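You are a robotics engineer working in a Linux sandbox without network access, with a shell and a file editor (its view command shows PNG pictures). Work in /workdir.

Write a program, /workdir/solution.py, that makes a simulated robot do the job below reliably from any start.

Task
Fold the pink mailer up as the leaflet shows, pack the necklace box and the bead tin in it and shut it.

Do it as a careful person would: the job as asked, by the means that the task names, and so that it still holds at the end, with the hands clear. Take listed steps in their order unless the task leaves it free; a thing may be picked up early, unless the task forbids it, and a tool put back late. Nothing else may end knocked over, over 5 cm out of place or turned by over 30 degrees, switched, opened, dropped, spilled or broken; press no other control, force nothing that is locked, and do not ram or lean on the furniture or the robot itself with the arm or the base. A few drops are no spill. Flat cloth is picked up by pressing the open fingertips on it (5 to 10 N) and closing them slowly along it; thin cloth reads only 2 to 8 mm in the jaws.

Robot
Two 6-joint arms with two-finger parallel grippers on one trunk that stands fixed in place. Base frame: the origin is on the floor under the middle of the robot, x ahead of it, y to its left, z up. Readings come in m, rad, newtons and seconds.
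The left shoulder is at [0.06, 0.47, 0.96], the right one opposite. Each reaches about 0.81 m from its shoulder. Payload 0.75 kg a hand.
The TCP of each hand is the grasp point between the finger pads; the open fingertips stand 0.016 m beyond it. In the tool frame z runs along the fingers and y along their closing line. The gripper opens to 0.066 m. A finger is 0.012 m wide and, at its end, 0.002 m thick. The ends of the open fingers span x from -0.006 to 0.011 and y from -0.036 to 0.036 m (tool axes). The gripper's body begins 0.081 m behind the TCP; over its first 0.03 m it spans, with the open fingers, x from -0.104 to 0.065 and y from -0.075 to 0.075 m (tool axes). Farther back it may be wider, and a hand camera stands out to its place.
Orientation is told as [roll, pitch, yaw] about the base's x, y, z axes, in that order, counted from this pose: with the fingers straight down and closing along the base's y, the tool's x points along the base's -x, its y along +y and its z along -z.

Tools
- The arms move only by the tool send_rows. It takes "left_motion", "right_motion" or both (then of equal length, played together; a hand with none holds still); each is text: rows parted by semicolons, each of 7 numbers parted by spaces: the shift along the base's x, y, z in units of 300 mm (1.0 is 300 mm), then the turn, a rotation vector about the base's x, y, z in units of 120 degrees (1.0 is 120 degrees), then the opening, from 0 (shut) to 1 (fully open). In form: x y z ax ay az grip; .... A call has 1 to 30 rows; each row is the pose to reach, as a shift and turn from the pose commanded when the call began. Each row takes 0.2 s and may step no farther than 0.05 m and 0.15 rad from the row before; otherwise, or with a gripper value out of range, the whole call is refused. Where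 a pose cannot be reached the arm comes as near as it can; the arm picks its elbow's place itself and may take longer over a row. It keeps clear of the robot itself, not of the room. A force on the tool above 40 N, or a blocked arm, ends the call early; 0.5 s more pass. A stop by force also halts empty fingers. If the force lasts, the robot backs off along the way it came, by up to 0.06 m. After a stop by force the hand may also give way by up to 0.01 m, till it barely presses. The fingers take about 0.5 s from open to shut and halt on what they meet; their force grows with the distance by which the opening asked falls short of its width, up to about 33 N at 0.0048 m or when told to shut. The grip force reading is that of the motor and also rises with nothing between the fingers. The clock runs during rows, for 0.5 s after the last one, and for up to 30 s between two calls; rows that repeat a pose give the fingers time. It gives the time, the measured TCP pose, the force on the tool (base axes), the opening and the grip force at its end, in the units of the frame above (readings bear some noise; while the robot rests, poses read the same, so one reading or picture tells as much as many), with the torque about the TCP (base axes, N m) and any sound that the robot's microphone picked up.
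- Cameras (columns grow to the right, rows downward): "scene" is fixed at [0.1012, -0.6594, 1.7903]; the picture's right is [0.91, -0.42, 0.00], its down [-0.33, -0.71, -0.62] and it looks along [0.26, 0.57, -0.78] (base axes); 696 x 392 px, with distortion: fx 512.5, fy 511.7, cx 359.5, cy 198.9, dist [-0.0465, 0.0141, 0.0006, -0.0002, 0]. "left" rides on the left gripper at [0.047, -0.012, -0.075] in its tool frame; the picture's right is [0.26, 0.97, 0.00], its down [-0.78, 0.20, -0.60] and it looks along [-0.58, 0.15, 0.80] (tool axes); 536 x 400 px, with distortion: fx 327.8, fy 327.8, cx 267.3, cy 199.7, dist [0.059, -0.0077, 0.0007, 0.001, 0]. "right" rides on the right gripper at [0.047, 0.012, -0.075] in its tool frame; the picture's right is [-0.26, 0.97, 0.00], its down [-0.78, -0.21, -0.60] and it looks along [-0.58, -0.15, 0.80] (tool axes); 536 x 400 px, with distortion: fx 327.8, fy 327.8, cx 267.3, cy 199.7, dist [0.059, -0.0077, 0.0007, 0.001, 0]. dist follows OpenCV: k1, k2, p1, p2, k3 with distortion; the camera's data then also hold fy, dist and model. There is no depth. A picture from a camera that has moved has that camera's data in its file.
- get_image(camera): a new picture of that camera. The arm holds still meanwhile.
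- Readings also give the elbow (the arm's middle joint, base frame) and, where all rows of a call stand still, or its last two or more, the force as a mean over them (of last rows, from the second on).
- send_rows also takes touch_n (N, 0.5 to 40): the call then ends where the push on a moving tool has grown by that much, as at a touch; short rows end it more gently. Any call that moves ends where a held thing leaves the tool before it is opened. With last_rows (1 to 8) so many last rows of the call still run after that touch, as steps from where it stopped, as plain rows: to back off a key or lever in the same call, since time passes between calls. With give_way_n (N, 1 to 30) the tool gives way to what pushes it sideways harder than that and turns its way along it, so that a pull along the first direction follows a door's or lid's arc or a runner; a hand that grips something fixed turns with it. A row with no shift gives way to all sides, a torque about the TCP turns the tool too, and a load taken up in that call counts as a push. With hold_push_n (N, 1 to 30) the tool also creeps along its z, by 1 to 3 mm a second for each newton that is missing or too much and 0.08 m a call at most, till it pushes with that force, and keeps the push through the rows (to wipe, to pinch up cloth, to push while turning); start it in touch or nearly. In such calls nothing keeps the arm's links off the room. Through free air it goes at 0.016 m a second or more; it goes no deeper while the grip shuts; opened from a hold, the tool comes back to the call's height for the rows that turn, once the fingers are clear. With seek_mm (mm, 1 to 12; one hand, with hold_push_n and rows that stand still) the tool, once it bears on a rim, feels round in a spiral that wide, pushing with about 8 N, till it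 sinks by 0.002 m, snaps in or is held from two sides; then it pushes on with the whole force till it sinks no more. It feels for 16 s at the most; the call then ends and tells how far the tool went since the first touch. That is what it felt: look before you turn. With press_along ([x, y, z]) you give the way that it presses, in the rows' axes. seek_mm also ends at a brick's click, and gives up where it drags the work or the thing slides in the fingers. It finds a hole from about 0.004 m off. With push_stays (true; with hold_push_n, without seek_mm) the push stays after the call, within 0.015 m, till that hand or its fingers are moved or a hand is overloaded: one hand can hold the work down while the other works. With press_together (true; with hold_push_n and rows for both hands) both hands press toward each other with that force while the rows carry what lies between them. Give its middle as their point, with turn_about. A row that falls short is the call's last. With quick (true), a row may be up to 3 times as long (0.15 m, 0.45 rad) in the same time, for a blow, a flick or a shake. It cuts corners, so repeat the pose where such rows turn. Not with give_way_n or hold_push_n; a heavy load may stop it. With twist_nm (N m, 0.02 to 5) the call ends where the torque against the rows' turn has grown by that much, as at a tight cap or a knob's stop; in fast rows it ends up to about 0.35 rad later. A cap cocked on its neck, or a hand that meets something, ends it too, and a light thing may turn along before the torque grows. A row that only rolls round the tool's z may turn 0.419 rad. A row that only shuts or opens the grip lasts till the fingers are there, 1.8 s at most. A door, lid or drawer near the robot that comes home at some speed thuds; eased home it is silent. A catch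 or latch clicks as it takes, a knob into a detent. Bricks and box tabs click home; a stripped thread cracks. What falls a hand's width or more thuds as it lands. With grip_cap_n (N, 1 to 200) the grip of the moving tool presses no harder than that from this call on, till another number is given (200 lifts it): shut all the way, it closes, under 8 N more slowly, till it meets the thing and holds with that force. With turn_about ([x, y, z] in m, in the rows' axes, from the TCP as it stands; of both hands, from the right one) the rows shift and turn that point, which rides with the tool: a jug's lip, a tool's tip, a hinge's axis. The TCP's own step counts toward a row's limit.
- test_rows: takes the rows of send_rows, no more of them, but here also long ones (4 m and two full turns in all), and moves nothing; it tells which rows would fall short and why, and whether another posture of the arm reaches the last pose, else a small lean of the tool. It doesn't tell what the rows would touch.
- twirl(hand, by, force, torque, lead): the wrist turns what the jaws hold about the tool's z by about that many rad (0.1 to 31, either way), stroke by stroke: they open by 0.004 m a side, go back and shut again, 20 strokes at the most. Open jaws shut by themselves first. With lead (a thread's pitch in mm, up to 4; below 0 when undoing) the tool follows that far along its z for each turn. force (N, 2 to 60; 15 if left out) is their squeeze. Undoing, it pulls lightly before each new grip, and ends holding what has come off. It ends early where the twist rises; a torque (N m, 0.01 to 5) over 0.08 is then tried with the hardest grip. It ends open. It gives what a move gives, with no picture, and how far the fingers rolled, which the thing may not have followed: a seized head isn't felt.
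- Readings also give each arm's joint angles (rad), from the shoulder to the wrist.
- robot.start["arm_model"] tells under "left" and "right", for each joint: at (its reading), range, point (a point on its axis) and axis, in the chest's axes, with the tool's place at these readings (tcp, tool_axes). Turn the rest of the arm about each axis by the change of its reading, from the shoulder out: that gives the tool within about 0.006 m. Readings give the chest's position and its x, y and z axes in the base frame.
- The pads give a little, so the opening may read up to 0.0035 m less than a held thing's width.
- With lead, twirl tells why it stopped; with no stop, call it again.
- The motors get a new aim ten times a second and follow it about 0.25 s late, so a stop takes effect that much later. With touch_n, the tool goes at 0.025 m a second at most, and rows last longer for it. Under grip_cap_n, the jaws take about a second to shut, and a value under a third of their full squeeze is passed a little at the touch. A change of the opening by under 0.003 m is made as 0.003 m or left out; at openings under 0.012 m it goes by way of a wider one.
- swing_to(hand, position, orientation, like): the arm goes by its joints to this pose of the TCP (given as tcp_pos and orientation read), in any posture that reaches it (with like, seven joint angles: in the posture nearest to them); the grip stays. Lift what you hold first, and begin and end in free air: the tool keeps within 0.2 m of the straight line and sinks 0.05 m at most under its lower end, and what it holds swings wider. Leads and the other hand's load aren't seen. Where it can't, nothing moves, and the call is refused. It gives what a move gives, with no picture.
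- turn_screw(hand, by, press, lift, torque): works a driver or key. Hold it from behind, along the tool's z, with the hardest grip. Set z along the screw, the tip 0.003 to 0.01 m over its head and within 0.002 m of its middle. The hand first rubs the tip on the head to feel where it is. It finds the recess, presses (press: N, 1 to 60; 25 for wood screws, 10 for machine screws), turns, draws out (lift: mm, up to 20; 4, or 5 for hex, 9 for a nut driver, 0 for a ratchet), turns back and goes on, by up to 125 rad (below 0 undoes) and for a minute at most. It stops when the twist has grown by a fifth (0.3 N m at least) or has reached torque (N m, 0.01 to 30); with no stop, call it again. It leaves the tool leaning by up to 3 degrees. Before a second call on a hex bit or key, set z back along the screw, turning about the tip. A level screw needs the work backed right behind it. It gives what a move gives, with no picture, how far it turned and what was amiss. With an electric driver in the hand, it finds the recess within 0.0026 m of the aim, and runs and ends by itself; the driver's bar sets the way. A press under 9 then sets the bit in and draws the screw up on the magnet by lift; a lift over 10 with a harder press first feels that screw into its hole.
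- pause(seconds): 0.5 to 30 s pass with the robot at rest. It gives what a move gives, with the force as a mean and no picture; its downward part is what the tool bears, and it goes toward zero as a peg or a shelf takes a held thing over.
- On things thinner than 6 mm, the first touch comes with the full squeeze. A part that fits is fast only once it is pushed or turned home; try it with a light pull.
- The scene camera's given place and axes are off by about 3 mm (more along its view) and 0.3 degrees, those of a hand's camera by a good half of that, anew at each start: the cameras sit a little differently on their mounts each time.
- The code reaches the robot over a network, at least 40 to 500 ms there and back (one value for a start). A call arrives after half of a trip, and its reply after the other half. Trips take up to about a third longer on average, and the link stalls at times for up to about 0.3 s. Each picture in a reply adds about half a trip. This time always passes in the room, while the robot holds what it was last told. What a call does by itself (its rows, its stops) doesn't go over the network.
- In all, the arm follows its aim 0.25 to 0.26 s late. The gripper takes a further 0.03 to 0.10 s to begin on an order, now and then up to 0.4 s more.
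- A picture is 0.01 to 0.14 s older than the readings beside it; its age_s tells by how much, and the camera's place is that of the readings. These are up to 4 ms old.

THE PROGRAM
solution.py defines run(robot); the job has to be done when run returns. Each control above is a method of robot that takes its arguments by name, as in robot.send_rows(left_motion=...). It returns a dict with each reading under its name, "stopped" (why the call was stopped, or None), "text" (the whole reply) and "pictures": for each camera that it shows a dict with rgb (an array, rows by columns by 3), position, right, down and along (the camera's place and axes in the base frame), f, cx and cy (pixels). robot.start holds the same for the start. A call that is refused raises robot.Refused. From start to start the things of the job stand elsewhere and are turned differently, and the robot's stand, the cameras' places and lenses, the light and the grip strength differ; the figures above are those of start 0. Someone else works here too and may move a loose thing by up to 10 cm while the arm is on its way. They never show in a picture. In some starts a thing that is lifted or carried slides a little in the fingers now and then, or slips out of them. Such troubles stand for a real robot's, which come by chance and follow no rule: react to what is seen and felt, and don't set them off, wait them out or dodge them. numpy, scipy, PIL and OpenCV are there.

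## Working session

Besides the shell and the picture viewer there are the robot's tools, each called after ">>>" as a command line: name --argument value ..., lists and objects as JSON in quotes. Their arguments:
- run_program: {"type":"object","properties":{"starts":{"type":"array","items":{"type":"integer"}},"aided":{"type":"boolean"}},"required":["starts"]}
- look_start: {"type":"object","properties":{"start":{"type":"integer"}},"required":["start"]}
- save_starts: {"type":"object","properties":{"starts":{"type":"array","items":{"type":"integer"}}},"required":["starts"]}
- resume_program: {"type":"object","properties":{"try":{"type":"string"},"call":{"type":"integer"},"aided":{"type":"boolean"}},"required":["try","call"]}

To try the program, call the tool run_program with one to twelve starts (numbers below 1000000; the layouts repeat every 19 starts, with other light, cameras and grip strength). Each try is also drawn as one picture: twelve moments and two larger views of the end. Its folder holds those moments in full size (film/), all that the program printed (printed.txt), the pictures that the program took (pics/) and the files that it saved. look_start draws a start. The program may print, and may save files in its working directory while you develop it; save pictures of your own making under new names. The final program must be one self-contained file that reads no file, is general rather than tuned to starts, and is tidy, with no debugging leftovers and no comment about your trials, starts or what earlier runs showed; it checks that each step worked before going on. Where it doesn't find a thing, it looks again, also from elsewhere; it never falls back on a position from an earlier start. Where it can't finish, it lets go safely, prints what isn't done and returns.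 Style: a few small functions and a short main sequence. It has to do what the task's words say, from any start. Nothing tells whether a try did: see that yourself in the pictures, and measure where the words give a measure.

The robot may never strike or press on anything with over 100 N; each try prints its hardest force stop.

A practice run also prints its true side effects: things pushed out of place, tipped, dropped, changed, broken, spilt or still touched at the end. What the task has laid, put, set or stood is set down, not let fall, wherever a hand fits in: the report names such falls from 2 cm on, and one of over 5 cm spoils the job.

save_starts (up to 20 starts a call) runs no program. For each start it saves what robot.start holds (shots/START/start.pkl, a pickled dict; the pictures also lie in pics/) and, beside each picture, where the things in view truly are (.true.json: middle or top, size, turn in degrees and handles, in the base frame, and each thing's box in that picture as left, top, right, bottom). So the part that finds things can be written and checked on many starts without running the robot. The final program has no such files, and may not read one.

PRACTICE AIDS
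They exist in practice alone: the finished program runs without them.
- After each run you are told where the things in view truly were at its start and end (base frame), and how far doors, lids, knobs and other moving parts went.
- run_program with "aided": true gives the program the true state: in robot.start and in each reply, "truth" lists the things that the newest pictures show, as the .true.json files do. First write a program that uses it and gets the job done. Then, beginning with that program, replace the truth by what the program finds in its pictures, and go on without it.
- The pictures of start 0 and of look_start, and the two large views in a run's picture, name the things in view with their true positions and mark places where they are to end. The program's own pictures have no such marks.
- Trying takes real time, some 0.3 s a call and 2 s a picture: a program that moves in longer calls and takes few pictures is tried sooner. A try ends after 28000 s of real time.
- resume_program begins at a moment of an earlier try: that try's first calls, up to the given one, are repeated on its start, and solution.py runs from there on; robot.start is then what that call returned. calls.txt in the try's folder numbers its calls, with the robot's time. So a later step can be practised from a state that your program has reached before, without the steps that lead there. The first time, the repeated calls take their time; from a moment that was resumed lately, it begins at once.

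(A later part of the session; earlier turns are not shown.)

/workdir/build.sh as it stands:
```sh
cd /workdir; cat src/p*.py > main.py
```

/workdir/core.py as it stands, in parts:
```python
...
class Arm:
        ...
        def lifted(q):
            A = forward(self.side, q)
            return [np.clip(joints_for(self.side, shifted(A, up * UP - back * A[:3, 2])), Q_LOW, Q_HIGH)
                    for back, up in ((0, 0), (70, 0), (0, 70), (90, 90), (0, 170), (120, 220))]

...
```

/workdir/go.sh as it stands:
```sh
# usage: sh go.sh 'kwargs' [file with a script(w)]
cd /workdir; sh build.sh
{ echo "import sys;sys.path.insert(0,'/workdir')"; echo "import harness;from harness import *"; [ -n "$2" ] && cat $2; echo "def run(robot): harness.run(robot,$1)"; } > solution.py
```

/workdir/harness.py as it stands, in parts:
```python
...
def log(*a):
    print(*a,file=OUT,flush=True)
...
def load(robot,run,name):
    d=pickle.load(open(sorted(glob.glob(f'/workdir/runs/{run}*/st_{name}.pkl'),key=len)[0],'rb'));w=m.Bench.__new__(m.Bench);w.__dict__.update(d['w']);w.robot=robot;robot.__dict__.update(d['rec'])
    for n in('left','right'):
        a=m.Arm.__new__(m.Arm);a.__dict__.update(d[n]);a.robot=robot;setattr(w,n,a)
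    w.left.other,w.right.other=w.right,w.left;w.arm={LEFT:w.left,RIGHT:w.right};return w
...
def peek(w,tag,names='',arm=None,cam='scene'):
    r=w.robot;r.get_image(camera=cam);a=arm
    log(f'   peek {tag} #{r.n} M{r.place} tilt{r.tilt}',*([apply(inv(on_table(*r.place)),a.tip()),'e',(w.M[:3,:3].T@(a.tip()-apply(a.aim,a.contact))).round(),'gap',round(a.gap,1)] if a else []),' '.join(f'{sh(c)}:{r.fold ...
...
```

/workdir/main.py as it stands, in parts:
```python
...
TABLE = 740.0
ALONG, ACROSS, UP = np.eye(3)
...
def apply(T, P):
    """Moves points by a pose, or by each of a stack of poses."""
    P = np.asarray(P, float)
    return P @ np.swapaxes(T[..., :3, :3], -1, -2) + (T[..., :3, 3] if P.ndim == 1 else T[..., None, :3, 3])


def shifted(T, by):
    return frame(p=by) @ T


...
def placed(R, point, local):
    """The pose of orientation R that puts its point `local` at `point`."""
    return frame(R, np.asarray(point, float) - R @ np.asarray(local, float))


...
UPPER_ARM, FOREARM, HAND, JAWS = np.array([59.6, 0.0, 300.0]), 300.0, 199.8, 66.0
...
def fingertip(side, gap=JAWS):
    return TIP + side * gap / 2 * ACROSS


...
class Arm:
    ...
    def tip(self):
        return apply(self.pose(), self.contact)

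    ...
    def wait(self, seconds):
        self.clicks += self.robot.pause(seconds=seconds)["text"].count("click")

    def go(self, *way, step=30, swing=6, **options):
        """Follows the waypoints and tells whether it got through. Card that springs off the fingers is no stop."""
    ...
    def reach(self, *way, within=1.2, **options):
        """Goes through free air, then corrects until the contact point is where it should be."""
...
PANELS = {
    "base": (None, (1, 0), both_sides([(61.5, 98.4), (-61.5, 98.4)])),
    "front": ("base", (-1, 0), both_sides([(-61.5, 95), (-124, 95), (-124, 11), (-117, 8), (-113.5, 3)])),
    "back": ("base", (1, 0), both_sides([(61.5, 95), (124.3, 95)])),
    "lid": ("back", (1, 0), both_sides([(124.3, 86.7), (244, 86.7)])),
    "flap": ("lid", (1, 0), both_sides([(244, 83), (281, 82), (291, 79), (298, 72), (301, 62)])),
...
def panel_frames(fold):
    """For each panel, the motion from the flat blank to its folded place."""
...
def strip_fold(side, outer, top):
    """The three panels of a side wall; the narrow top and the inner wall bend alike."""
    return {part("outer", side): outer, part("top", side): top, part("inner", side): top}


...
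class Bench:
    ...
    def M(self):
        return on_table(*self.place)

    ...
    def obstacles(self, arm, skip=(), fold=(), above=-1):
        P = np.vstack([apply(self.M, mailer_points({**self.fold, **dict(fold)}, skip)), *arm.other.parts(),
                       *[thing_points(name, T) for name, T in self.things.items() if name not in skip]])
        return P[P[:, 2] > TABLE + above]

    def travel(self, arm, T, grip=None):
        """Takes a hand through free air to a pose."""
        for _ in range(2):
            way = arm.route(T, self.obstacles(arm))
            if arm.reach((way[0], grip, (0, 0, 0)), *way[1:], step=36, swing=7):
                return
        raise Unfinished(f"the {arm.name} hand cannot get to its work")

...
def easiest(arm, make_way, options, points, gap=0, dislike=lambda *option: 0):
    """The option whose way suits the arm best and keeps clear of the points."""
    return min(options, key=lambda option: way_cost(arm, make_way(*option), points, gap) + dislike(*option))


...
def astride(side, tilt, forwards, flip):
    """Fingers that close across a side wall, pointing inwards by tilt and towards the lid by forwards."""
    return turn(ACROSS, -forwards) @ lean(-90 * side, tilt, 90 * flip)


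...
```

>>> resume_program --try "062_start2" --call 104 --aided true

```text
start 2: the program ran to its end; ended at 253 s after 40 calls; force stops 0; side effects: order box right inner is still touched; picture: runs/064_start2/film.png
truly, at the start (base frame, m): pink mailer middle [0.378, 0.106, 0.741], turned -67.0 degrees; necklace box middle [0.356, -0.25, 0.758], turned -136.0 degrees; pink mailer inside top [0.382, 0.107, 0.743], turned -67.0 degrees; bead tin middle [0.289, -0.171, 0.757], turned 40.0 degrees; pink mailer front wall middle [0.293, 0.07, 0.741], turned to 0.0 degrees (shut 90.0, open 0.0); pink mailer left outer wall middle [0.328, 0.226, 0.741], turned to 0.0 degrees (shut 90.0, open 0.0); pink mailer left front ear middle [0.247, 0.184, 0.741], turned to -0.0 degrees (shut 90.0, open 0.0); pink mailer left wall top middle [0.315, 0.258, 0.741], turned to 0.0 degrees (shut 90.0, open 0.0); pink mailer back wall middle [0.464, 0.142, 0.741], turned to -0.0 degrees (shut 90.0, open 0.0); pink mailer left back ear middle [0.416, 0.254, 0.741], turned to 0.0 degrees (shut 90.0, open 0.0); pink mailer left inner wall middle [0.302, 0.29, 0.741], turned to 0.0 degrees (shut 90.0, open 0.0); blue bead board middle [0.331, -0.22, 0.744], turned -140.0 degrees; pink mailer right front ear middle [0.341, -0.042, 0.741], turned to -0.0 degrees (shut 90.0, open 0.0); pink mailer right outer wall middle [0.428, -0.014, 0.741], turned to 0.0 degrees (shut 90.0, open 0.0); pink mailer right inner wall middle [0.455, -0.078, 0.741], turned to 0.0 degrees (shut 90.0, open 0.0); pink mailer right wall top middle [0.442, -0.046, 0.741], turned to 0.0 degrees (shut 90.0, open 0.0)
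truly, at the end (base frame, m): pink mailer middle [0.335, 0.147, 0.742], turned -91.0 degrees; necklace box middle [0.356, -0.251, 0.758], turned -136.0 degrees; pink mailer inside top [0.339, 0.147, 0.743], turned -91.0 degrees; bead tin middle [0.29, -0.171, 0.757], turned 40.0 degrees; pink mailer right inner wall middle [0.333, -0.052, 0.741], turned to 0.1 degrees (shut 90.0, open 0.0); pink mailer right wall top middle [0.333, -0.018, 0.741], turned to -0.1 degrees (shut 90.0, open 0.0); pink mailer right outer wall middle [0.334, 0.017, 0.742], turned to 0.0 degrees (shut 90.0, open 0.0); pink mailer left inner wall middle [0.337, 0.346, 0.745], turned to -1.6 degrees (shut 90.0, open 0.0); pink mailer left wall top middle [0.337, 0.312, 0.742], turned to 6.5 degrees (shut 90.0, open 0.0); pink mailer right back ear middle [0.425, 0.024, 0.742], turned to 0.0 degrees (shut 90.0, open 0.0); pink mailer left outer wall middle [0.336, 0.277, 0.742], turned to -0.3 degrees (shut 90.0, open 0.0); pink mailer right front ear middle [0.242, 0.026, 0.742], turned to 0.0 degrees (shut 90.0, open 0.0); pink mailer left front ear middle [0.245, 0.271, 0.742], turned to 0.0 degrees (shut 90.0, open 0.0); pink mailer left back ear middle [0.428, 0.268, 0.749], turned to 15.1 degrees (shut 90.0, open 0.0); blue bead board middle [0.331, -0.22, 0.744], turned -140.0 degrees; pink mailer right lid wing middle [0.519, 0.035, 0.742], turned to 0.1 degrees (shut 90.0, open 0.0)
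truly, parts that move: pink mailer front wall turns from 90 (shut) to 0 (open) degrees: 0 at the start, 0 to 0 on the way, 0 at the end; pink mailer left outer wall turns from 90 (shut) to 0 (open) degrees: 0 at the start, -0.3 to 5.4 on the way, -0.3 at the end; pink mailer left front ear turns from 90 (shut) to 0 (open) degrees: -0 at the start, -0 to -0 on the way, 0 at the end; pink mailer left wall top turns from 90 (shut) to 0 (open) degrees: 0 at the start, 0 to 16.8 on the way, 6.5 at the end; pink mailer back wall turns from 90 (shut) to 0 (open) degrees: -0 at the start, -0 to 0.1 on the way, -0 at the end; pink mailer left back ear turns from 90 (shut) to 0 (open) degrees: 0 at the start, 0 to 35.4 on the way, 15.1 at the end; pink mailer left inner wall turns from 90 (shut) to 0 (open) degrees: 0 at the start, -1.6 to 14.7 on the way, -1.6 at the end; pink mailer right front ear turns from 90 (shut) to 0 (open) degrees: -0 at the start, -0 to -0 on the way, 0 at the end
OK #143 t252 real82 fixes[]
```

```bash
cd /workdir && cat runs/064_start2/dev.txt | cut -c1-150
```

```text
   peek touch #108 M[328. 151.   1.] tilt0 [ 76.3 158.9   1. ] e [-0. -0.  4.] gap 66.0 back:-0 Lbe:0
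   peek in #110 M[334. 149.   0.] tilt0 [ 69.  152.    3.3] e [ 1. -5.  2.] gap 66.0 back:-0 Lbe:0
   peek re #112 M[335. 149.   0.] tilt0 [ 68.8 151.2   3.4] e [ 1. -1.  2.] gap 66.0 back:0 Lbe:-0
   peek 4 #114 M[335. 148.  -1.] tilt0 [ 67.5 152.7   4. ] e [ 2. -2. -1.] gap 66.0 back:-0 Lbe:0
   peek arc #116 M[335. 148.  -1.] tilt0 [ 67.9 150.9  15.9] e [ 2. -2. -1.] gap 66.0 back:-0 Lbe:12
   peek arc #118 M[335. 148.  -1.] tilt0 [ 67.6 147.4  25.5] e [ 2. -1. -2.] gap 66.0 back:0 Lbe:23
   peek arc #120 M[335. 148.  -1.] tilt0 [ 67.3 141.8  36. ] e [ 1. -0. -2.] gap 66.0 back:0 Lbe:34
   peek off #123 M[335. 148.  -1.] tilt0 [ 63.4 175.9  36.6] e [-1. -1. -1.] gap 65.8 back:-0 Lbe:15
   peek touch #128 M[335. 148.  -1.] tilt0 [-23.4 238.    1. ] e [-3.  1.  4.] gap 65.9 Lo:0 Lt:-0 Li:0
   peek in #130 M[335. 148.  -1.] tilt0 [-17.8 228.7   3.5] e [ 2. -3.  2.] gap 66.0 Lo:0 Lt:-0 Li:0
   peek re #132 M[335. 148.  -1.] tilt0 [-18.2 228.7   1.5] e [-0.  0.  1.] gap 66.0 Lo:-0 Lt:-0 Li:0
   peek 4 #134 M[335. 147.  -1.] tilt0 [-17.8 228.9   3.7] e [-0. -1. -1.] gap 66.0 Lo:1 Lt:-0 Li:0
   peek arc #136 M[335. 147.  -1.] tilt0 [-17.5 224.8  27.8] e [ 0. -1. -2.] gap 66.0 Lo:2 Lt:10 Li:10
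   peek arc #138 M[335. 147.  -1.] tilt0 [-17.1 216.2  47. ] e [ 0. -1. -2.] gap 66.0 Lo:5 Lt:17 Li:15
   peek arc #140 M[335. 147.  -1.] tilt0 [-19.  198.8  63.5] e [-3. -6. -3.] gap 65.8 Lo:-0 Lt:6 Li:-2
   peek off #143 M[335. 147.  -1.] tilt0 [-17.8 238.4  65.2] e [ 0. -2. -1.] gap 65.8 Lo:-0 Lt:6 Li:-2
== end OK #143 t252 real82
   peek end #144 M[335. 147.  -1.] tilt0 Lbe:15 Lt:6
```

```bash
cd /workdir && cat > x/pry1.py <<'E'
def pry2(w,arm,name,edge,lifted,F=8,show=''):
    out, edge = np.array([*PANELS[name][1], 0]), np.array([*edge, 0.]);side=out[1]
    def tip_at(p, flip): return w.M @ placed(astride(side, 15, 0, flip), p, fingertip(flip))
    flip, = easiest(arm, lambda flip: [tip_at(edge, flip)], [(1,), (-1,)], w.obstacles(arm, above=5), JAWS)
    arm.contact = fingertip(flip);O=w.M[:3,:3]@out
    w.travel(arm, tip_at(edge + 8 * out + 35 * UP, flip), 1)
    arm.reach(tip_at(edge + 6 * out + 8 * UP, flip), within=1.5)
    arm.go(tip_at(edge + 6*out -3 * UP, flip), step=3)
    floor = arm.tip()[2] - TABLE;peek(w,'touch',show,arm)
    arm.go((tip_at(edge + (floor-3)*UP, flip),None,-F*O),step=2);peek(w,'in',show,arm)
    A=shifted(arm.aim,arm.tip()-apply(arm.aim,arm.contact))
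    arm.go(shifted(A,-1.5*UP))
    arm.go(shifted(A,4*UP),step=.5);peek(w,'4',show,arm)
    arc = [panel_frames({k: t * angle for k, angle in lifted.items()})[name] for t in np.linspace(0.12, 1, 9)]
    way=[(shifted(A,w.M[:3,:3]@(apply(T,edge)-edge)),None,-F*w.M[:3,:3]@T[:3,:3]@out) for T in arc]
    for k in range(0,9,3):
        arm.go(*way[k:k+3],step=3);peek(w,'arc',show,arm)
    arm.wait(3)
    arm.go((arm.aim,None,(0,0,0)),shifted(arm.aim, 35 * O), step=8);peek(w,'off',show,arm)
def script(w):
    pry2(w,w.left,'left_back_ear',(86,152),{'left_back_ear':45},8,'Lbe back')
    w.fold['left_back_ear']=15;w.place=w.robot.place.copy()
    pry2(w,w.left,'left_inner',(0,229),strip_fold(1,16,30),8,'Lo Lt Li')
    w.place=w.robot.place.copy()
    pry2(w,w.left,'left_inner',(0,229),strip_fold(1,16,30),8,'Lo Lt Li')
E
sh go.sh 'first=99,resume=("062_start2","104"),script=script' x/pry1.py
```

```text
(no output)
```

>>> resume_program --try "062_start2" --call 104 --aided true

```text
start 2: the program ran to its end; ended at 287 s after 65 calls; force stops 0; side effects: order box right inner is still touched; picture: runs/065_start2/film.png
truly, at the start (base frame, m): pink mailer middle [0.378, 0.106, 0.741], turned -67.0 degrees; necklace box middle [0.356, -0.25, 0.758], turned -136.0 degrees; pink mailer inside top [0.382, 0.107, 0.743], turned -67.0 degrees; bead tin middle [0.289, -0.171, 0.757], turned 40.0 degrees; pink mailer front wall middle [0.293, 0.07, 0.741], turned to 0.0 degrees (shut 90.0, open 0.0); pink mailer left outer wall middle [0.328, 0.226, 0.741], turned to 0.0 degrees (shut 90.0, open 0.0); pink mailer left front ear middle [0.247, 0.184, 0.741], turned to -0.0 degrees (shut 90.0, open 0.0); pink mailer left wall top middle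 [0.315, 0.258, 0.741], turned to 0.0 degrees (shut 90.0, open 0.0); pink mailer back wall middle [0.464, 0.142, 0.741], turned to -0.0 degrees (shut 90.0, open 0.0); pink mailer left back ear middle [0.416, 0.254, 0.741], turned to 0.0 degrees (shut 90.0, open 0.0); pink mailer left inner wall middle [0.302, 0.29, 0.741], turned to 0.0 degrees (shut 90.0, open 0.0); blue bead board middle [0.331, -0.22, 0.744], turned -140.0 degrees; pink mailer right front ear middle [0.341, -0.042, 0.741], turned to -0.0 degrees (shut 90.0, open 0.0); pink mailer right outer wall middle [0.428, -0.014, 0.741], turned to 0.0 degrees (shut 90.0, open 0.0); pink mailer right inner wall middle [0.455, -0.078, 0.741], turned to 0.0 degrees (shut 90.0, open 0.0); pink mailer right wall top middle [0.442, -0.046, 0.741], turned to 0.0 degrees (shut 90.0, open 0.0)
truly, at the end (base frame, m): pink mailer middle [0.33, 0.148, 0.742], turned -89.0 degrees; necklace box middle [0.356, -0.251, 0.758], turned -136.0 degrees; pink mailer inside top [0.334, 0.148, 0.743], turned -89.0 degrees; bead tin middle [0.29, -0.171, 0.757], turned 40.0 degrees; pink mailer right inner wall middle [0.332, -0.052, 0.741], turned to 0.1 degrees (shut 90.0, open 0.0); pink mailer right wall top middle [0.332, -0.017, 0.741], turned to -0.1 degrees (shut 90.0, open 0.0); pink mailer right outer wall middle [0.331, 0.018, 0.742], turned to 0.1 degrees (shut 90.0, open 0.0); pink mailer right back ear middle [0.423, 0.026, 0.742], turned to 0.1 degrees (shut 90.0, open 0.0); pink mailer left inner wall middle [0.327, 0.347, 0.743], turned to -1.6 degrees (shut 90.0, open 0.0); pink mailer left wall top middle [0.328, 0.312, 0.742], turned to 3.3 degrees (shut 90.0, open 0.0); pink mailer left outer wall middle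 [0.328, 0.278, 0.742], turned to -0.3 degrees (shut 90.0, open 0.0); pink mailer right front ear middle [0.24, 0.024, 0.742], turned to 0.0 degrees (shut 90.0, open 0.0); pink mailer left back ear middle [0.42, 0.271, 0.743], turned to 3.3 degrees (shut 90.0, open 0.0); pink mailer left front ear middle [0.236, 0.269, 0.742], turned to 0.0 degrees (shut 90.0, open 0.0); blue bead board middle [0.331, -0.22, 0.744], turned -140.0 degrees; pink mailer right lid wing middle [0.517, 0.04, 0.742], turned to 0.1 degrees (shut 90.0, open 0.0)
truly, parts that move: pink mailer front wall turns from 90 (shut) to 0 (open) degrees: 0 at the start, 0 to 0 on the way, 0 at the end; pink mailer left outer wall turns from 90 (shut) to 0 (open) degrees: 0 at the start, -0.3 to 3.8 on the way, -0.3 at the end; pink mailer left front ear turns from 90 (shut) to 0 (open) degrees: -0 at the start, -0 to -0 on the way, 0 at the end; pink mailer left wall top turns from 90 (shut) to 0 (open) degrees: 0 at the start, -0.5 to 12.4 on the way, 3.3 at the end; pink mailer back wall turns from 90 (shut) to 0 (open) degrees: -0 at the start, -0 to -0 on the way, -0 at the end; pink mailer left back ear turns from 90 (shut) to 0 (open) degrees: 0 at the start, 0 to 15.7 on the way, 3.3 at the end; pink mailer left inner wall turns from 90 (shut) to 0 (open) degrees: 0 at the start, -1.6 to 12 on the way, -1.6 at the end; pink mailer right front ear turns from 90 (shut) to 0 (open) degrees: -0 at the start, -0 to -0 on the way, 0 at the end
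OK #168 t286 real129 fixes[]
```

```bash
cd /workdir && cat runs/065_start2/dev.txt | cut -c1-150
```

```text
   peek touch #114 M[328. 151.   1.] tilt0 [ 85.9 158.6   1. ] e [ 4. -1.  4.] gap 65.8 back:-0 Lbe:0
   peek in #116 M[328. 150.   1.] tilt0 [ 85.3 153.2   1.4] e [ 3. -1.  3.] gap 66.0 back:-0 Lbe:0
   peek 4 #119 M[329. 149.   1.] tilt0 [ 86.9 152.5   5.6] e [ 3. -2.  0.] gap 66.0 back:-0 Lbe:4
   peek arc #121 M[329. 149.   1.] tilt0 [ 87.1 150.3  16.8] e [ 3. -2.  0.] gap 66.0 back:0 Lbe:16
   peek arc #123 M[329. 149.   1.] tilt0 [ 78.3 135.   28.8] e [ -6. -12.  -1.] gap 65.8 back:-0 Lbe:3
   peek arc #125 M[329. 149.   1.] tilt0 [ 78.6 129.6  39.5] e [-6. -9. -3.] gap 65.8 back:-0 Lbe:3
   peek off #128 M[329. 149.   1.] tilt0 [ 84.2 173.1  42.1] e [ 0. -0.  0.] gap 65.8 back:-0 Lbe:3
   peek touch #135 M[329. 149.   1.] tilt0 [ -0.5 234.9   1. ] e [-0. -0.  4.] gap 65.9 Lo:0 Lt:-0 Li:0
   peek in #137 M[329. 149.   1.] tilt0 [  0.5 228.5   1.7] e [ 0. -0.  4.] gap 66.0 Lo:0 Lt:-0 Li:0
   peek 4 #140 M[329. 148.   1.] tilt0 [  0.5 228.9   5.3] e [ 0. -1. -0.] gap 66.0 Lo:2 Lt:-0 Li:0
   peek arc #142 M[329. 148.   1.] tilt0 [  1.  221.5  36.4] e [ 1. -2.  0.] gap 66.0 Lo:4 Lt:12 Li:12
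   peek arc #144 M[329. 148.   1.] tilt0 [ -3.1 200.6  63.6] e [-4. -5. -1.] gap 65.8 Lo:0 Lt:-0 Li:-0
   peek arc #146 M[329. 148.   1.] tilt0 [ -2.9 179.6  81.9] e [-3. -1. -2.] gap 65.8 Lo:0 Lt:-0 Li:-0
   peek off #149 M[329. 148.   1.] tilt0 [ -0.8 212.7  85.6] e [-1. -3.  2.] gap 65.8 Lo:0 Lt:-0 Li:-0
   peek touch #154 M[329. 148.   1.] tilt0 [ -0.7 234.9   1. ] e [-1. -0.  4.] gap 65.8 Lo:0 Lt:-0 Li:-0
   peek in #156 M[330. 148.   1.] tilt0 [  0.3 228.5   1.7] e [ 1. -1.  4.] gap 66.0 Lo:0 Lt:-0 Li:-0
   peek 4 #159 M[330. 148.   1.] tilt0 [  0.3 228.2   6. ] e [-0. -0.  0.] gap 66.0 Lo:2 Lt:-0 Li:-0
   peek arc #161 M[330. 148.   1.] tilt0 [  0.3 221.   36.6] e [ 0. -2.  0.] gap 66.0 Lo:4 Lt:12 Li:12
   peek arc #163 M[330. 148.   1.] tilt0 [ -3.4 198.5  63.5] e [-4. -7. -1.] gap 65.8 Lo:-0 Lt:3 Li:-2
   peek arc #165 M[330. 148.   1.] tilt0 [ -4.3 178.   81.2] e [-5. -1. -3.] gap 65.8 Lo:-0 Lt:3 Li:-2
   peek off #168 M[330. 148.   1.] tilt0 [  0.5 212.2  84.6] e [ 0. -2.  1.] gap 65.8 Lo:-0 Lt:3 Li:-2
== end OK #168 t286 real129
   peek end #169 M[330. 148.   1.] tilt0 Lbe:3 Lt:3
```

```bash
cd /workdir && cat > x/pry1.py <<'E'
def pry2(w,arm,name,edge,lifted,F=8,show='',tilt=15,down=1):
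    w.place=w.robot.place.copy();log('pry',name,edge,F,tilt,down)
    out, edge = np.array([*PANELS[name][1], 0]), np.array([*edge, 0.]);side=out[1]
    def tip_at(p, flip): return w.M @ placed(astride(side, tilt, 0, flip), p, fingertip(flip))
    flip, = easiest(arm, lambda flip: [tip_at(edge, flip)], [(1,), (-1,)], w.obstacles(arm, above=5), JAWS)
    arm.contact = fingertip(flip);O=w.M[:3,:3]@out
    w.travel(arm, tip_at(edge + 8 * out + 35 * UP, flip), 1)
    arm.reach(tip_at(edge + 6 * out + 8 * UP, flip), within=1.5)
    arm.go(tip_at(edge + 6*out -3 * UP, flip), step=3)
    floor = arm.tip()[2] - TABLE
    arm.go((tip_at(edge + (floor-3)*UP, flip),None,-F*O),step=2);peek(w,'in',show,arm)
    A=tip_at(edge+floor*UP,flip)
    arm.go(shifted(A,4*UP),step=.5)
    arc = [panel_frames({k: t * angle for k, angle in lifted.items()})[name] for t in np.linspace(0.2, 1, 5)]
    for T in arc:
        arm.go((shifted(A,w.M[:3,:3]@(apply(T,edge)-edge)),None,-F*w.M[:3,:3]@(T[:3,:3]@out if down else out)),step=3);peek(w,'arc',show,arm)
        if w.robot.fold[name]<4 and T is not arc[0]: break
    arm.go((arm.aim,None,(0,0,0)),shifted(arm.aim, 35 * O), step=8);peek(w,'off',show,arm)
def script(w):
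    S=strip_fold(1,10,24)
    pry2(w,w.left,'left_inner',(0,229),S,8,'Lo Lt Li',5)
    pry2(w,w.left,'left_inner',(0,229),S,8,'Lo Lt Li',28)
    pry2(w,w.left,'left_inner',(10,229),S,13,'Lo Lt Li',15)
    pry2(w,w.left,'left_back_ear',(80,152),{'left_back_ear':45},13,'Lbe back')
E
sh go.sh 'first=99,resume=("062_start2","104"),script=script' x/pry1.py
```

```text
(no output)
```

>>> resume_program --try "062_start2" --call 104 --aided true

```text
start 2: the program ran to its end; ended at 289 s after 71 calls; force stops 0; side effects: order box right inner is still touched; picture: runs/066_start2/film.png
truly, at the start (base frame, m): pink mailer middle [0.378, 0.106, 0.741], turned -67.0 degrees; necklace box middle [0.356, -0.25, 0.758], turned -136.0 degrees; pink mailer inside top [0.382, 0.107, 0.743], turned -67.0 degrees; bead tin middle [0.289, -0.171, 0.757], turned 40.0 degrees; pink mailer front wall middle [0.293, 0.07, 0.741], turned to 0.0 degrees (shut 90.0, open 0.0); pink mailer left outer wall middle [0.328, 0.226, 0.741], turned to 0.0 degrees (shut 90.0, open 0.0); pink mailer left front ear middle [0.247, 0.184, 0.741], turned to -0.0 degrees (shut 90.0, open 0.0); pink mailer left wall top middle [0.315, 0.258, 0.741], turned to 0.0 degrees (shut 90.0, open 0.0); pink mailer back wall middle [0.464, 0.142, 0.741], turned to -0.0 degrees (shut 90.0, open 0.0); pink mailer left back ear middle [0.416, 0.254, 0.741], turned to 0.0 degrees (shut 90.0, open 0.0); pink mailer left inner wall middle [0.302, 0.29, 0.741], turned to 0.0 degrees (shut 90.0, open 0.0); blue bead board middle [0.331, -0.22, 0.744], turned -140.0 degrees; pink mailer right front ear middle [0.341, -0.042, 0.741], turned to -0.0 degrees (shut 90.0, open 0.0);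 pink mailer right outer wall middle [0.428, -0.014, 0.741], turned to 0.0 degrees (shut 90.0, open 0.0); pink mailer right inner wall middle [0.455, -0.078, 0.741], turned to 0.0 degrees (shut 90.0, open 0.0); pink mailer right wall top middle [0.442, -0.046, 0.741], turned to 0.0 degrees (shut 90.0, open 0.0)
truly, at the end (base frame, m): pink mailer middle [0.332, 0.145, 0.742], turned -90.0 degrees; necklace box middle [0.356, -0.251, 0.758], turned -136.0 degrees; pink mailer inside top [0.336, 0.145, 0.743], turned -90.0 degrees; bead tin middle [0.29, -0.171, 0.757], turned 40.0 degrees; pink mailer right inner wall middle [0.333, -0.054, 0.741], turned to 0.1 degrees (shut 90.0, open 0.0); pink mailer right wall top middle [0.333, -0.02, 0.741], turned to -0.1 degrees (shut 90.0, open 0.0); pink mailer left back ear middle [0.424, 0.268, 0.743], turned to 2.4 degrees (shut 90.0, open 0.0); pink mailer right outer wall middle [0.333, 0.015, 0.742], turned to 0.0 degrees (shut 90.0, open 0.0); pink mailer left wall top middle [0.332, 0.31, 0.748], turned to 0.6 degrees (shut 90.0, open 0.0); pink mailer left outer wall middle [0.332, 0.275, 0.745], turned to 5.8 degrees (shut 90.0, open 0.0); pink mailer left inner wall middle [0.332, 0.344, 0.752], turned to 0.7 degrees (shut 90.0, open 0.0); pink mailer right back ear middle [0.424, 0.023, 0.742], turned to 1.3 degrees (shut 90.0, open 0.0); pink mailer left lid wing middle [0.518, 0.256, 0.742], turned to 0.1 degrees (shut 90.0, open 0.0); pink mailer right front ear middle [0.241, 0.023, 0.742], turned to 1.3 degrees (shut 90.0, open 0.0); pink mailer back wall middle [0.426, 0.145, 0.741], turned to -0.0 degrees (shut 90.0, open 0.0); blue bead board middle [0.331, -0.22, 0.744], turned -140.0 degrees
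truly, parts that move: pink mailer front wall turns from 90 (shut) to 0 (open) degrees: 0 at the start, 0 to 0 on the way, 0 at the end; pink mailer left outer wall turns from 90 (shut) to 0 (open) degrees: 0 at the start, 0 to 23.6 on the way, 5.8 at the end; pink mailer left front ear turns from 90 (shut) to 0 (open) degrees: -0 at the start, -0 to -0 on the way, 0 at the end; pink mailer left wall top turns from 90 (shut) to 0 (open) degrees: 0 at the start, -0.3 to 13.1 on the way, 0.6 at the end; pink mailer back wall turns from 90 (shut) to 0 (open) degrees: -0 at the start, -0 to -0 on the way, -0 at the end; pink mailer left back ear turns from 90 (shut) to 0 (open) degrees: 0 at the start, 0 to 13.7 on the way, 2.4 at the end; pink mailer left inner wall turns from 90 (shut) to 0 (open) degrees: 0 at the start, -0.3 to 12.8 on the way, 0.7 at the end; pink mailer right front ear turns from 90 (shut) to 0 (open) degrees: -0 at the start, -0 to 1.3 on the way, 1.3 at the end
OK #174 t288 real139 fixes[]
```

```bash
cd /workdir && cat runs/066_start2/dev.txt | cut -c1-150 | sed 's/peek//;s/tilt0//;s/gap 6[0-9.]*//;s/  */ /g'
```

```text
pry left_inner (0, 229) 8 5 1
 in #113 M[328. 149. 1.] [ 4.2 229. 1.1] e [ 4. -2. 3.] Lo:0 Lt:-0 Li:0
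 arc #116 M[327. 149. 1.] [ 4.3 227.3 17. ] e [ 3. -3. 1.] Lo:3 Lt:4 Li:4
 arc #118 M[327. 149. 1.] [ 3.9 223.9 32. ] e [ 3. -2. 1.] Lo:6 Lt:8 Li:8
 arc #120 M[327. 149. 2.] [ 7.4 218.3 44.8] e [ 3. -2. -0.] Lo:8 Lt:12 Li:12
 arc #122 M[327. 149. 2.] [ 4.4 204.7 55.7] e [-0. -7. -2.] Lo:0 Lt:-0 Li:-0
 off #124 M[327. 149. 2.] [ 7.4 244.8 58.3] e [ 2. -2. 1.] Lo:0 Lt:-0 Li:-0
pry left_inner (0, 229) 8 28 1
 in #131 M[327. 148. 1.] [ -1.2 229.4 2.5] e [ 3. -1. 4.] Lo:0 Lt:-0 Li:-0
 arc #134 M[327. 148. 2.] [ -3.5 217.1 18.5] e [ -4. -12. 2.] Lo:-0 Lt:1 Li:1
 arc #136 M[327. 148. 2.] [ -3.3 216.4 33.8] e [-3. -9. 3.] Lo:-0 Lt:1 Li:1
 off #138 M[327. 148. 2.] [ 2.2 261. 33.3] e [2. 1. 2.] Lo:-0 Lt:1 Li:1
pry left_inner (10, 229) 13 15 1
 in #147 M[327. 147. 2.] [ 10.2 228.1 1.8] e [ 0. -2. 4.] Lo:0 Lt:1 Li:1
 arc #150 M[326. 146. 2.] [ 10.2 227.1 16.7] e [-1. -3. 0.] Lo:-0 Lt:8 Li:8
 arc #152 M[326. 146. 2.] [ 7.7 218.8 30.4] e [-3. -7. -1.] Lo:4 Lt:13 Li:13
 arc #154 M[326. 146. 2.] [ 6.8 212.1 43.1] e [-4. -8. -2.] Lo:14 Lt:11 Li:11
 arc #156 M[326. 146. 2.] tilt1 [ 6.1 205.9 54.6] e [-5. -6. -3.] Lo:18 Lt:12 Li:11
 arc #158 M[326. 146. 2.] tilt1 [ 5.3 198.2 63.8] e [-6. -3. -4.] Lo:24 Lt:12 Li:11
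 off #160 M[328. 146. 1.] [ 5.2 236.9 67.6] e [ 0. 0. -1.] Lo:6 Lt:1 Li:1
pry left_back_ear (80, 152) 13 15 1
 in #167 M[332. 146. 0.] [ 81.4 152.4 3.8] e [ 8. -1. 6.] back:-0 Lbe:2
 arc #170 M[332. 145. 0.] [ 82.3 151. 15.1] e [ 9. -3. 5.] back:-0 Lbe:14
 arc #172 M[332. 145. 0.] [ 67.6 127.6 21.9] e [ -6. -24. 3.] back:-0 Lbe:2
 off #174 M[332. 145. 0.] [ 75.7 187.1 21.2] e [3. 0. 2.] back:-0 Lbe:2
== end OK #174 t288 real139
 end #175 M[332. 145. 0.] Lbe:2 Lo:6
```

```bash
cd /workdir && sed -i "s/{sh(c)}:{r.fold.get(c,np.nan):.0f}{\"\" if r.when.get(c)==r.n else \"?\"}/{sh(c)}:{r.fold.get(c,np.nan):.1f}{\"\" if r.when.get(c)==r.n else \"?\"}/" harness.py && cat > x/pry1.py <<'E'
def pry2(w,arm,name,edge,lifted,F=6,show='',tilt=15,hold=0,slow=True):
    w.place=w.robot.place.copy();log('pry',name,edge,F,tilt,lifted)
    out, edge = np.array([*PANELS[name][1], 0]), np.array([*edge, 0.]);side=out[1]
    def tip_at(p, flip): return w.M @ placed(astride(side, tilt, 0, flip), p, fingertip(flip))
    flip, = easiest(arm, lambda flip: [tip_at(edge, flip)], [(1,), (-1,)], w.obstacles(arm, above=5), JAWS)
    arm.contact = fingertip(flip);O=w.M[:3,:3]@out
    w.travel(arm, tip_at(edge + 8 * out + 35 * UP, flip), 1)
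    arm.reach(tip_at(edge + 6 * out + 8 * UP, flip), within=1.5)
    arm.go(tip_at(edge + 6*out -3 * UP, flip), step=3)
    floor = arm.tip()[2] - TABLE
    arm.go((tip_at(edge + (floor-3)*UP, flip),None,-F*O),step=2);peek(w,'in',show,arm)
    A=tip_at(edge+floor*UP,flip)
    arm.go(shifted(A,4*UP),step=.5)
    n=2 if slow else 4
    arc = [panel_frames({k: t * angle for k, angle in lifted.items()})[name] for t in np.linspace(1/n, 1, n)]
    for T in arc:
        arm.go((shifted(A,w.M[:3,:3]@(apply(T,edge)-edge)),None,-F*w.M[:3,:3]@T[:3,:3]@out),step=3);peek(w,'arc',show,arm)
    if hold: arm.wait(hold);peek(w,'held',show,arm)
    if slow:
        arm.go((shifted(A,4*UP),None,-F*O),step=2);peek(w,'low',show,arm)
    arm.go((arm.aim,None,(0,0,0)),shifted(arm.aim, 12 * O), step=3);peek(w,'off',show,arm)
def script(w):
    E='left_back_ear'
    pry2(w,w.left,E,(80,152),{E:11},6,'Lbe',10,6)
    pry2(w,w.left,E,(80,152),{E:44},6,'Lbe',12,0,False)
    w.fold[E]=15
    pry2(w,w.left,'left_inner',(0,229),strip_fold(1,5,9),6,'Lo Lt Li',10,6)
    pry2(w,w.left,'left_inner',(0,229),strip_fold(1,20,20),6,'Lo Lt Li',15,3,False)
E
sh go.sh 'first=99,resume=("062_start2","104"),script=script' x/pry1.py
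cat > pk.sh <<'E'
# pk.sh run: compact peeks
cat /workdir/runs/$1*/dev.txt | cut -c1-${2:-170} | sed 's/peek//;s/tilt0//;s/gap 6[56][0-9.]*//;s/  */ /g;s/\[ /[/g;s/ \]/]/g'
E
```

```text
(no output)
```

>>> resume_program --try "062_start2" --call 104 --aided true

```text
start 2: the program ran to its end; ended at 309 s after 80 calls; force stops 0; side effects: order box right inner is still touched; order box left inner is still touched; picture: runs/067_start2/film.png
truly, at the start (base frame, m): pink mailer middle [0.378, 0.106, 0.741], turned -67.0 degrees; necklace box middle [0.356, -0.25, 0.758], turned -136.0 degrees; pink mailer inside top [0.382, 0.107, 0.743], turned -67.0 degrees; bead tin middle [0.289, -0.171, 0.757], turned 40.0 degrees; pink mailer front wall middle [0.293, 0.07, 0.741], turned to 0.0 degrees (shut 90.0, open 0.0); pink mailer left outer wall middle [0.328, 0.226, 0.741], turned to 0.0 degrees (shut 90.0, open 0.0); pink mailer left front ear middle [0.247, 0.184, 0.741], turned to -0.0 degrees (shut 90.0, open 0.0); pink mailer left wall top middle [0.315, 0.258, 0.741], turned to 0.0 degrees (shut 90.0, open 0.0); pink mailer back wall middle [0.464, 0.142, 0.741], turned to -0.0 degrees (shut 90.0, open 0.0); pink mailer left back ear middle [0.416, 0.254, 0.741], turned to 0.0 degrees (shut 90.0, open 0.0); pink mailer left inner wall middle [0.302, 0.29, 0.741], turned to 0.0 degrees (shut 90.0, open 0.0); blue bead board middle [0.331, -0.22, 0.744], turned -140.0 degrees; pink mailer right front ear middle [0.341, -0.042, 0.741], turned to -0.0 degrees (shut 90.0, open 0.0); pink mailer right outer wall middle [0.428, -0.014, 0.741], turned to 0.0 degrees (shut 90.0, open 0.0); pink mailer right inner wall middle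 [0.455, -0.078, 0.741], turned to 0.0 degrees (shut 90.0, open 0.0); pink mailer right wall top middle [0.442, -0.046, 0.741], turned to 0.0 degrees (shut 90.0, open 0.0)
truly, at the end (base frame, m): pink mailer middle [0.328, 0.147, 0.752], turned -89.0 degrees; necklace box middle [0.356, -0.251, 0.758], turned -136.0 degrees; pink mailer inside top [0.332, 0.147, 0.753], turned -89.0 degrees; bead tin middle [0.29, -0.171, 0.757], turned 40.0 degrees; pink mailer left inner wall middle [0.324, 0.332, 0.81], turned to 4.6 degrees (shut 90.0, open 0.0); pink mailer right inner wall middle [0.332, -0.052, 0.741], turned to 1.2 degrees (shut 90.0, open 0.0); pink mailer right wall top middle [0.331, -0.017, 0.742], turned to 1.4 degrees (shut 90.0, open 0.0); pink mailer left wall top middle [0.324, 0.304, 0.79], turned to 4.9 degrees (shut 90.0, open 0.0); pink mailer right outer wall middle [0.33, 0.017, 0.743], turned to 1.6 degrees (shut 90.0, open 0.0); pink mailer left outer wall middle [0.325, 0.273, 0.774], turned to 22.5 degrees (shut 90.0, open 0.0); pink mailer right back ear middle [0.422, 0.027, 0.743], turned to 1.0 degrees (shut 90.0, open 0.0); pink mailer left back ear middle [0.417, 0.268, 0.771], turned to 21.2 degrees (shut 90.0, open 0.0); pink mailer left front ear middle [0.233, 0.267, 0.761], turned to 0.0 degrees (shut 90.0, open 0.0); pink mailer right front ear middle [0.239, 0.023, 0.743], turned to 1.0 degrees (shut 90.0, open 0.0); blue bead board middle [0.331, -0.22, 0.744], turned -140.0 degrees; pink mailer right lid wing middle [0.515, 0.041, 0.744], turned to 0.4 degrees (shut 90.0, open 0.0)
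truly, parts that move: pink mailer front wall turns from 90 (shut) to 0 (open) degrees: 0 at the start, 0 to 0 on the way, 0 at the end; pink mailer left outer wall turns from 90 (shut) to 0 (open) degrees: 0 at the start, 0 to 29.8 on the way, 22.5 at the end; pink mailer left front ear turns from 90 (shut) to 0 (open) degrees: -0 at the start, -0 to -0 on the way, 0 at the end; pink mailer left wall top turns from 90 (shut) to 0 (open) degrees: 0 at the start, 0 to 12.2 on the way, 4.9 at the end; pink mailer back wall turns from 90 (shut) to 0 (open) degrees: -0 at the start, -0 to -0 on the way, -0 at the end; pink mailer left back ear turns from 90 (shut) to 0 (open) degrees: 0 at the start, 0 to 48.7 on the way, 21.2 at the end; pink mailer left inner wall turns from 90 (shut) to 0 (open) degrees: 0 at the start, 0 to 11.2 on the way, 4.6 at the end; pink mailer right front ear turns from 90 (shut) to 0 (open) degrees: -0 at the start, -0 to 1 on the way, 1 at the end
OK #183 t309 real183 fixes[]
```

```bash
cd /workdir && sh pk.sh 067
```

```text
pry left_back_ear (80, 152) 6 10 {'left_back_ear': 11}
 in #113 M[328. 151. 1.] [83.6 152.6 0.9] e [4. 1. 3.] Lbe:0.0
 arc #116 M[329. 149. 1.] [84.6 152.2 8.8] e [6. -2. 2.] Lbe:8.0
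 arc #118 M[329. 149. 1.] [84. 151.4 13.6] e [5. -2. 2.] Lbe:12.9
 held #120 M[329. 149. 1.] [84. 151.4 13.6] e [5. -2. 2.] Lbe:14.1
 low #122 M[329. 149. 1.] [84.4 152.2 6.9] e [5. -2. 2.] Lbe:5.8
 off #124 M[329. 149. 1.] [78.9 164.9 4.] e [-0. -1. -1.] Lbe:1.0
pry left_back_ear (80, 152) 6 12 {'left_back_ear': 44}
 in #134 M[329. 149. 1.] [83.2 154.8 0.9] e [3. 3. 3.] Lbe:1.0
 arc #137 M[329. 149. 1.] [83. 150.8 12.8] e [3. -0. 1.] Lbe:13.0
 arc #139 M[328. 149. 1.] [83.8 148. 22.1] e [3. -0. -0.] Lbe:22.4
 arc #141 M[328. 149. 1.] [79.9 140.3 30.5] e [-1. -3. -2.] Lbe:38.3
 arc #143 M[328. 149. 1.] [78.1 132.8 38.3] e [-3. -4. -2.] Lbe:48.7
 off #145 M[328. 149. 1.] [80.9 149.7 39.6] e [-0. 1. -1.] Lbe:21.2
pry left_inner (0, 229) 6 10 {'left_outer': 5, 'left_top': 9, 'left_inner': 9}
 in #151 M[328. 149. 1.] [2.3 228.7 1.3] e [2. -0. 3.] Lo:0.0 Lt:-0.0 Li:0.0
 arc #154 M[328. 148. 1.] [2.5 227.9 17.3] e [3. -1. 1.] Lo:3.7 Lt:3.6 Li:3.3
 arc #156 M[328. 148. 1.] [2.3 224.4 32.] e [2. -1. 0.] Lo:6.2 Lt:7.8 Li:7.3
 held #158 M[328. 148. 1.] [2.3 224.4 32.] e [2. -1. 0.] Lo:6.1 Lt:8.2 Li:7.9
 low #160 M[328. 148. 1.] [0.6 228.8 4.2] e [1. -1. -1.] Lo:-0.0 Lt:1.2 Li:1.3
 off #162 M[328. 148. 1.] [1.6 240.9 5.1] e [2. -1. 0.] Lo:-0.0 Lt:1.0 Li:1.1
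pry left_inner (0, 229) 6 15 {'left_outer': 20, 'left_top': 20, 'left_inner': 20}
 in #170 M[328. 147. 1.] [-1.4 229.3 1.4] e [-1. -1. 4.] Lo:-0.0 Lt:1.0 Li:1.0
 arc #173 M[328. 147. 1.] [-1.4 226.5 24.4] e [-1. -1. 1.] Lo:6.3 Lt:5.2 Li:4.7
 arc #175 M[328. 147. 1.] [-1.5 219.2 45.4] e [-1. -2. 1.] Lo:11.9 Lt:9.2 Li:8.4
 arc #177 M[328. 147. 1.] [-2.9 209.5 62.7] e [-3. -1. -1.] Lo:18.3 Lt:12.0 Li:11.1
 arc #179 M[328. 147. 1.] [-3. 196.2 78.6] e [-3. 1. -2.] Lo:28.5 Lt:12.2 Li:11.2
 held #181 M[328. 147. 1.] [-3. 196.2 78.6] e [-3. 1. -2.] Lo:29.8 Lt:11.5 Li:10.7
 off #183 M[328. 147. 1.] tilt4 [-0.6 208. 80.6] e [-1. 1. 0.] Lo:22.5 Lt:4.9 Li:4.6
== end OK #183 t309 real183
 end #184 M[328. 147. 1.] tilt4 Lbe:21.2 Lo:22.5 Lt:4.9 Li:4.6
```

```bash
cd /workdir && cat > t.py <<'E'
import sys,glob,pickle
from main import *
np.set_printoptions(precision=2,suppress=True,linewidth=220)
for run,a,b in (('067_start2',112,146),):
  f=open(f'runs/{run}/calls.pkl','rb')
  while 1:
    try:n,name,kw,r=pickle.load(f)
    except EOFError:break
    if a<=n<=b and (n<125 or n>133):
        tr={t['name'][12:]:t.get('now') for t in r.get('truth',[])}
        print(n,name[:5],r.get('time'),np.array(r.get('left_tcp_pos',[0]))*1e3,tr.get('left back ear') if name=='get_image' else '')
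E
python3 t.py
```

```text
112 send_ 212.5 [413.9 271.4 761.2] 
113 get_i None [0.] 0.0
114 send_ 216.2 [415.3 269.7 767.2] 
115 send_ 217.2 [415.4 269.4 769.2] 
116 get_i None [0.] 8.0
117 send_ 218.4 [415.2 268.6 774. ] 
118 get_i None [0.] 12.9
119 pause 225.3 [414.9 268.  775.3] 
120 get_i None [0.] 14.1
121 send_ 226.9 [414.8 269.  766.9] 
122 get_i None [0.] 5.8
123 send_ 229.0 [409.8 281.9 764.1] 
124 get_i None [0.] 1.0
134 get_i None [0.] 1.0
135 send_ 244.8 [414.7 269.8 765.5] 
136 send_ 246.1 [414.  269.  773.7] 
137 get_i None [0.] 13.0
138 send_ 247.7 [413.4 266.3 782.6] 
139 get_i None [0.] 22.4
140 send_ 249.4 [410.2 258.6 791.2] 
141 get_i None [0.] 38.3
142 send_ 251.1 [408.2 250.9 799. ] 
143 get_i None [0.] 48.7
144 send_ 253.1 [411.3 268.2 800.1] 
145 get_i None [0.] 21.2
146 send_ 256.3 [328.5 355.5 794.2] 
```

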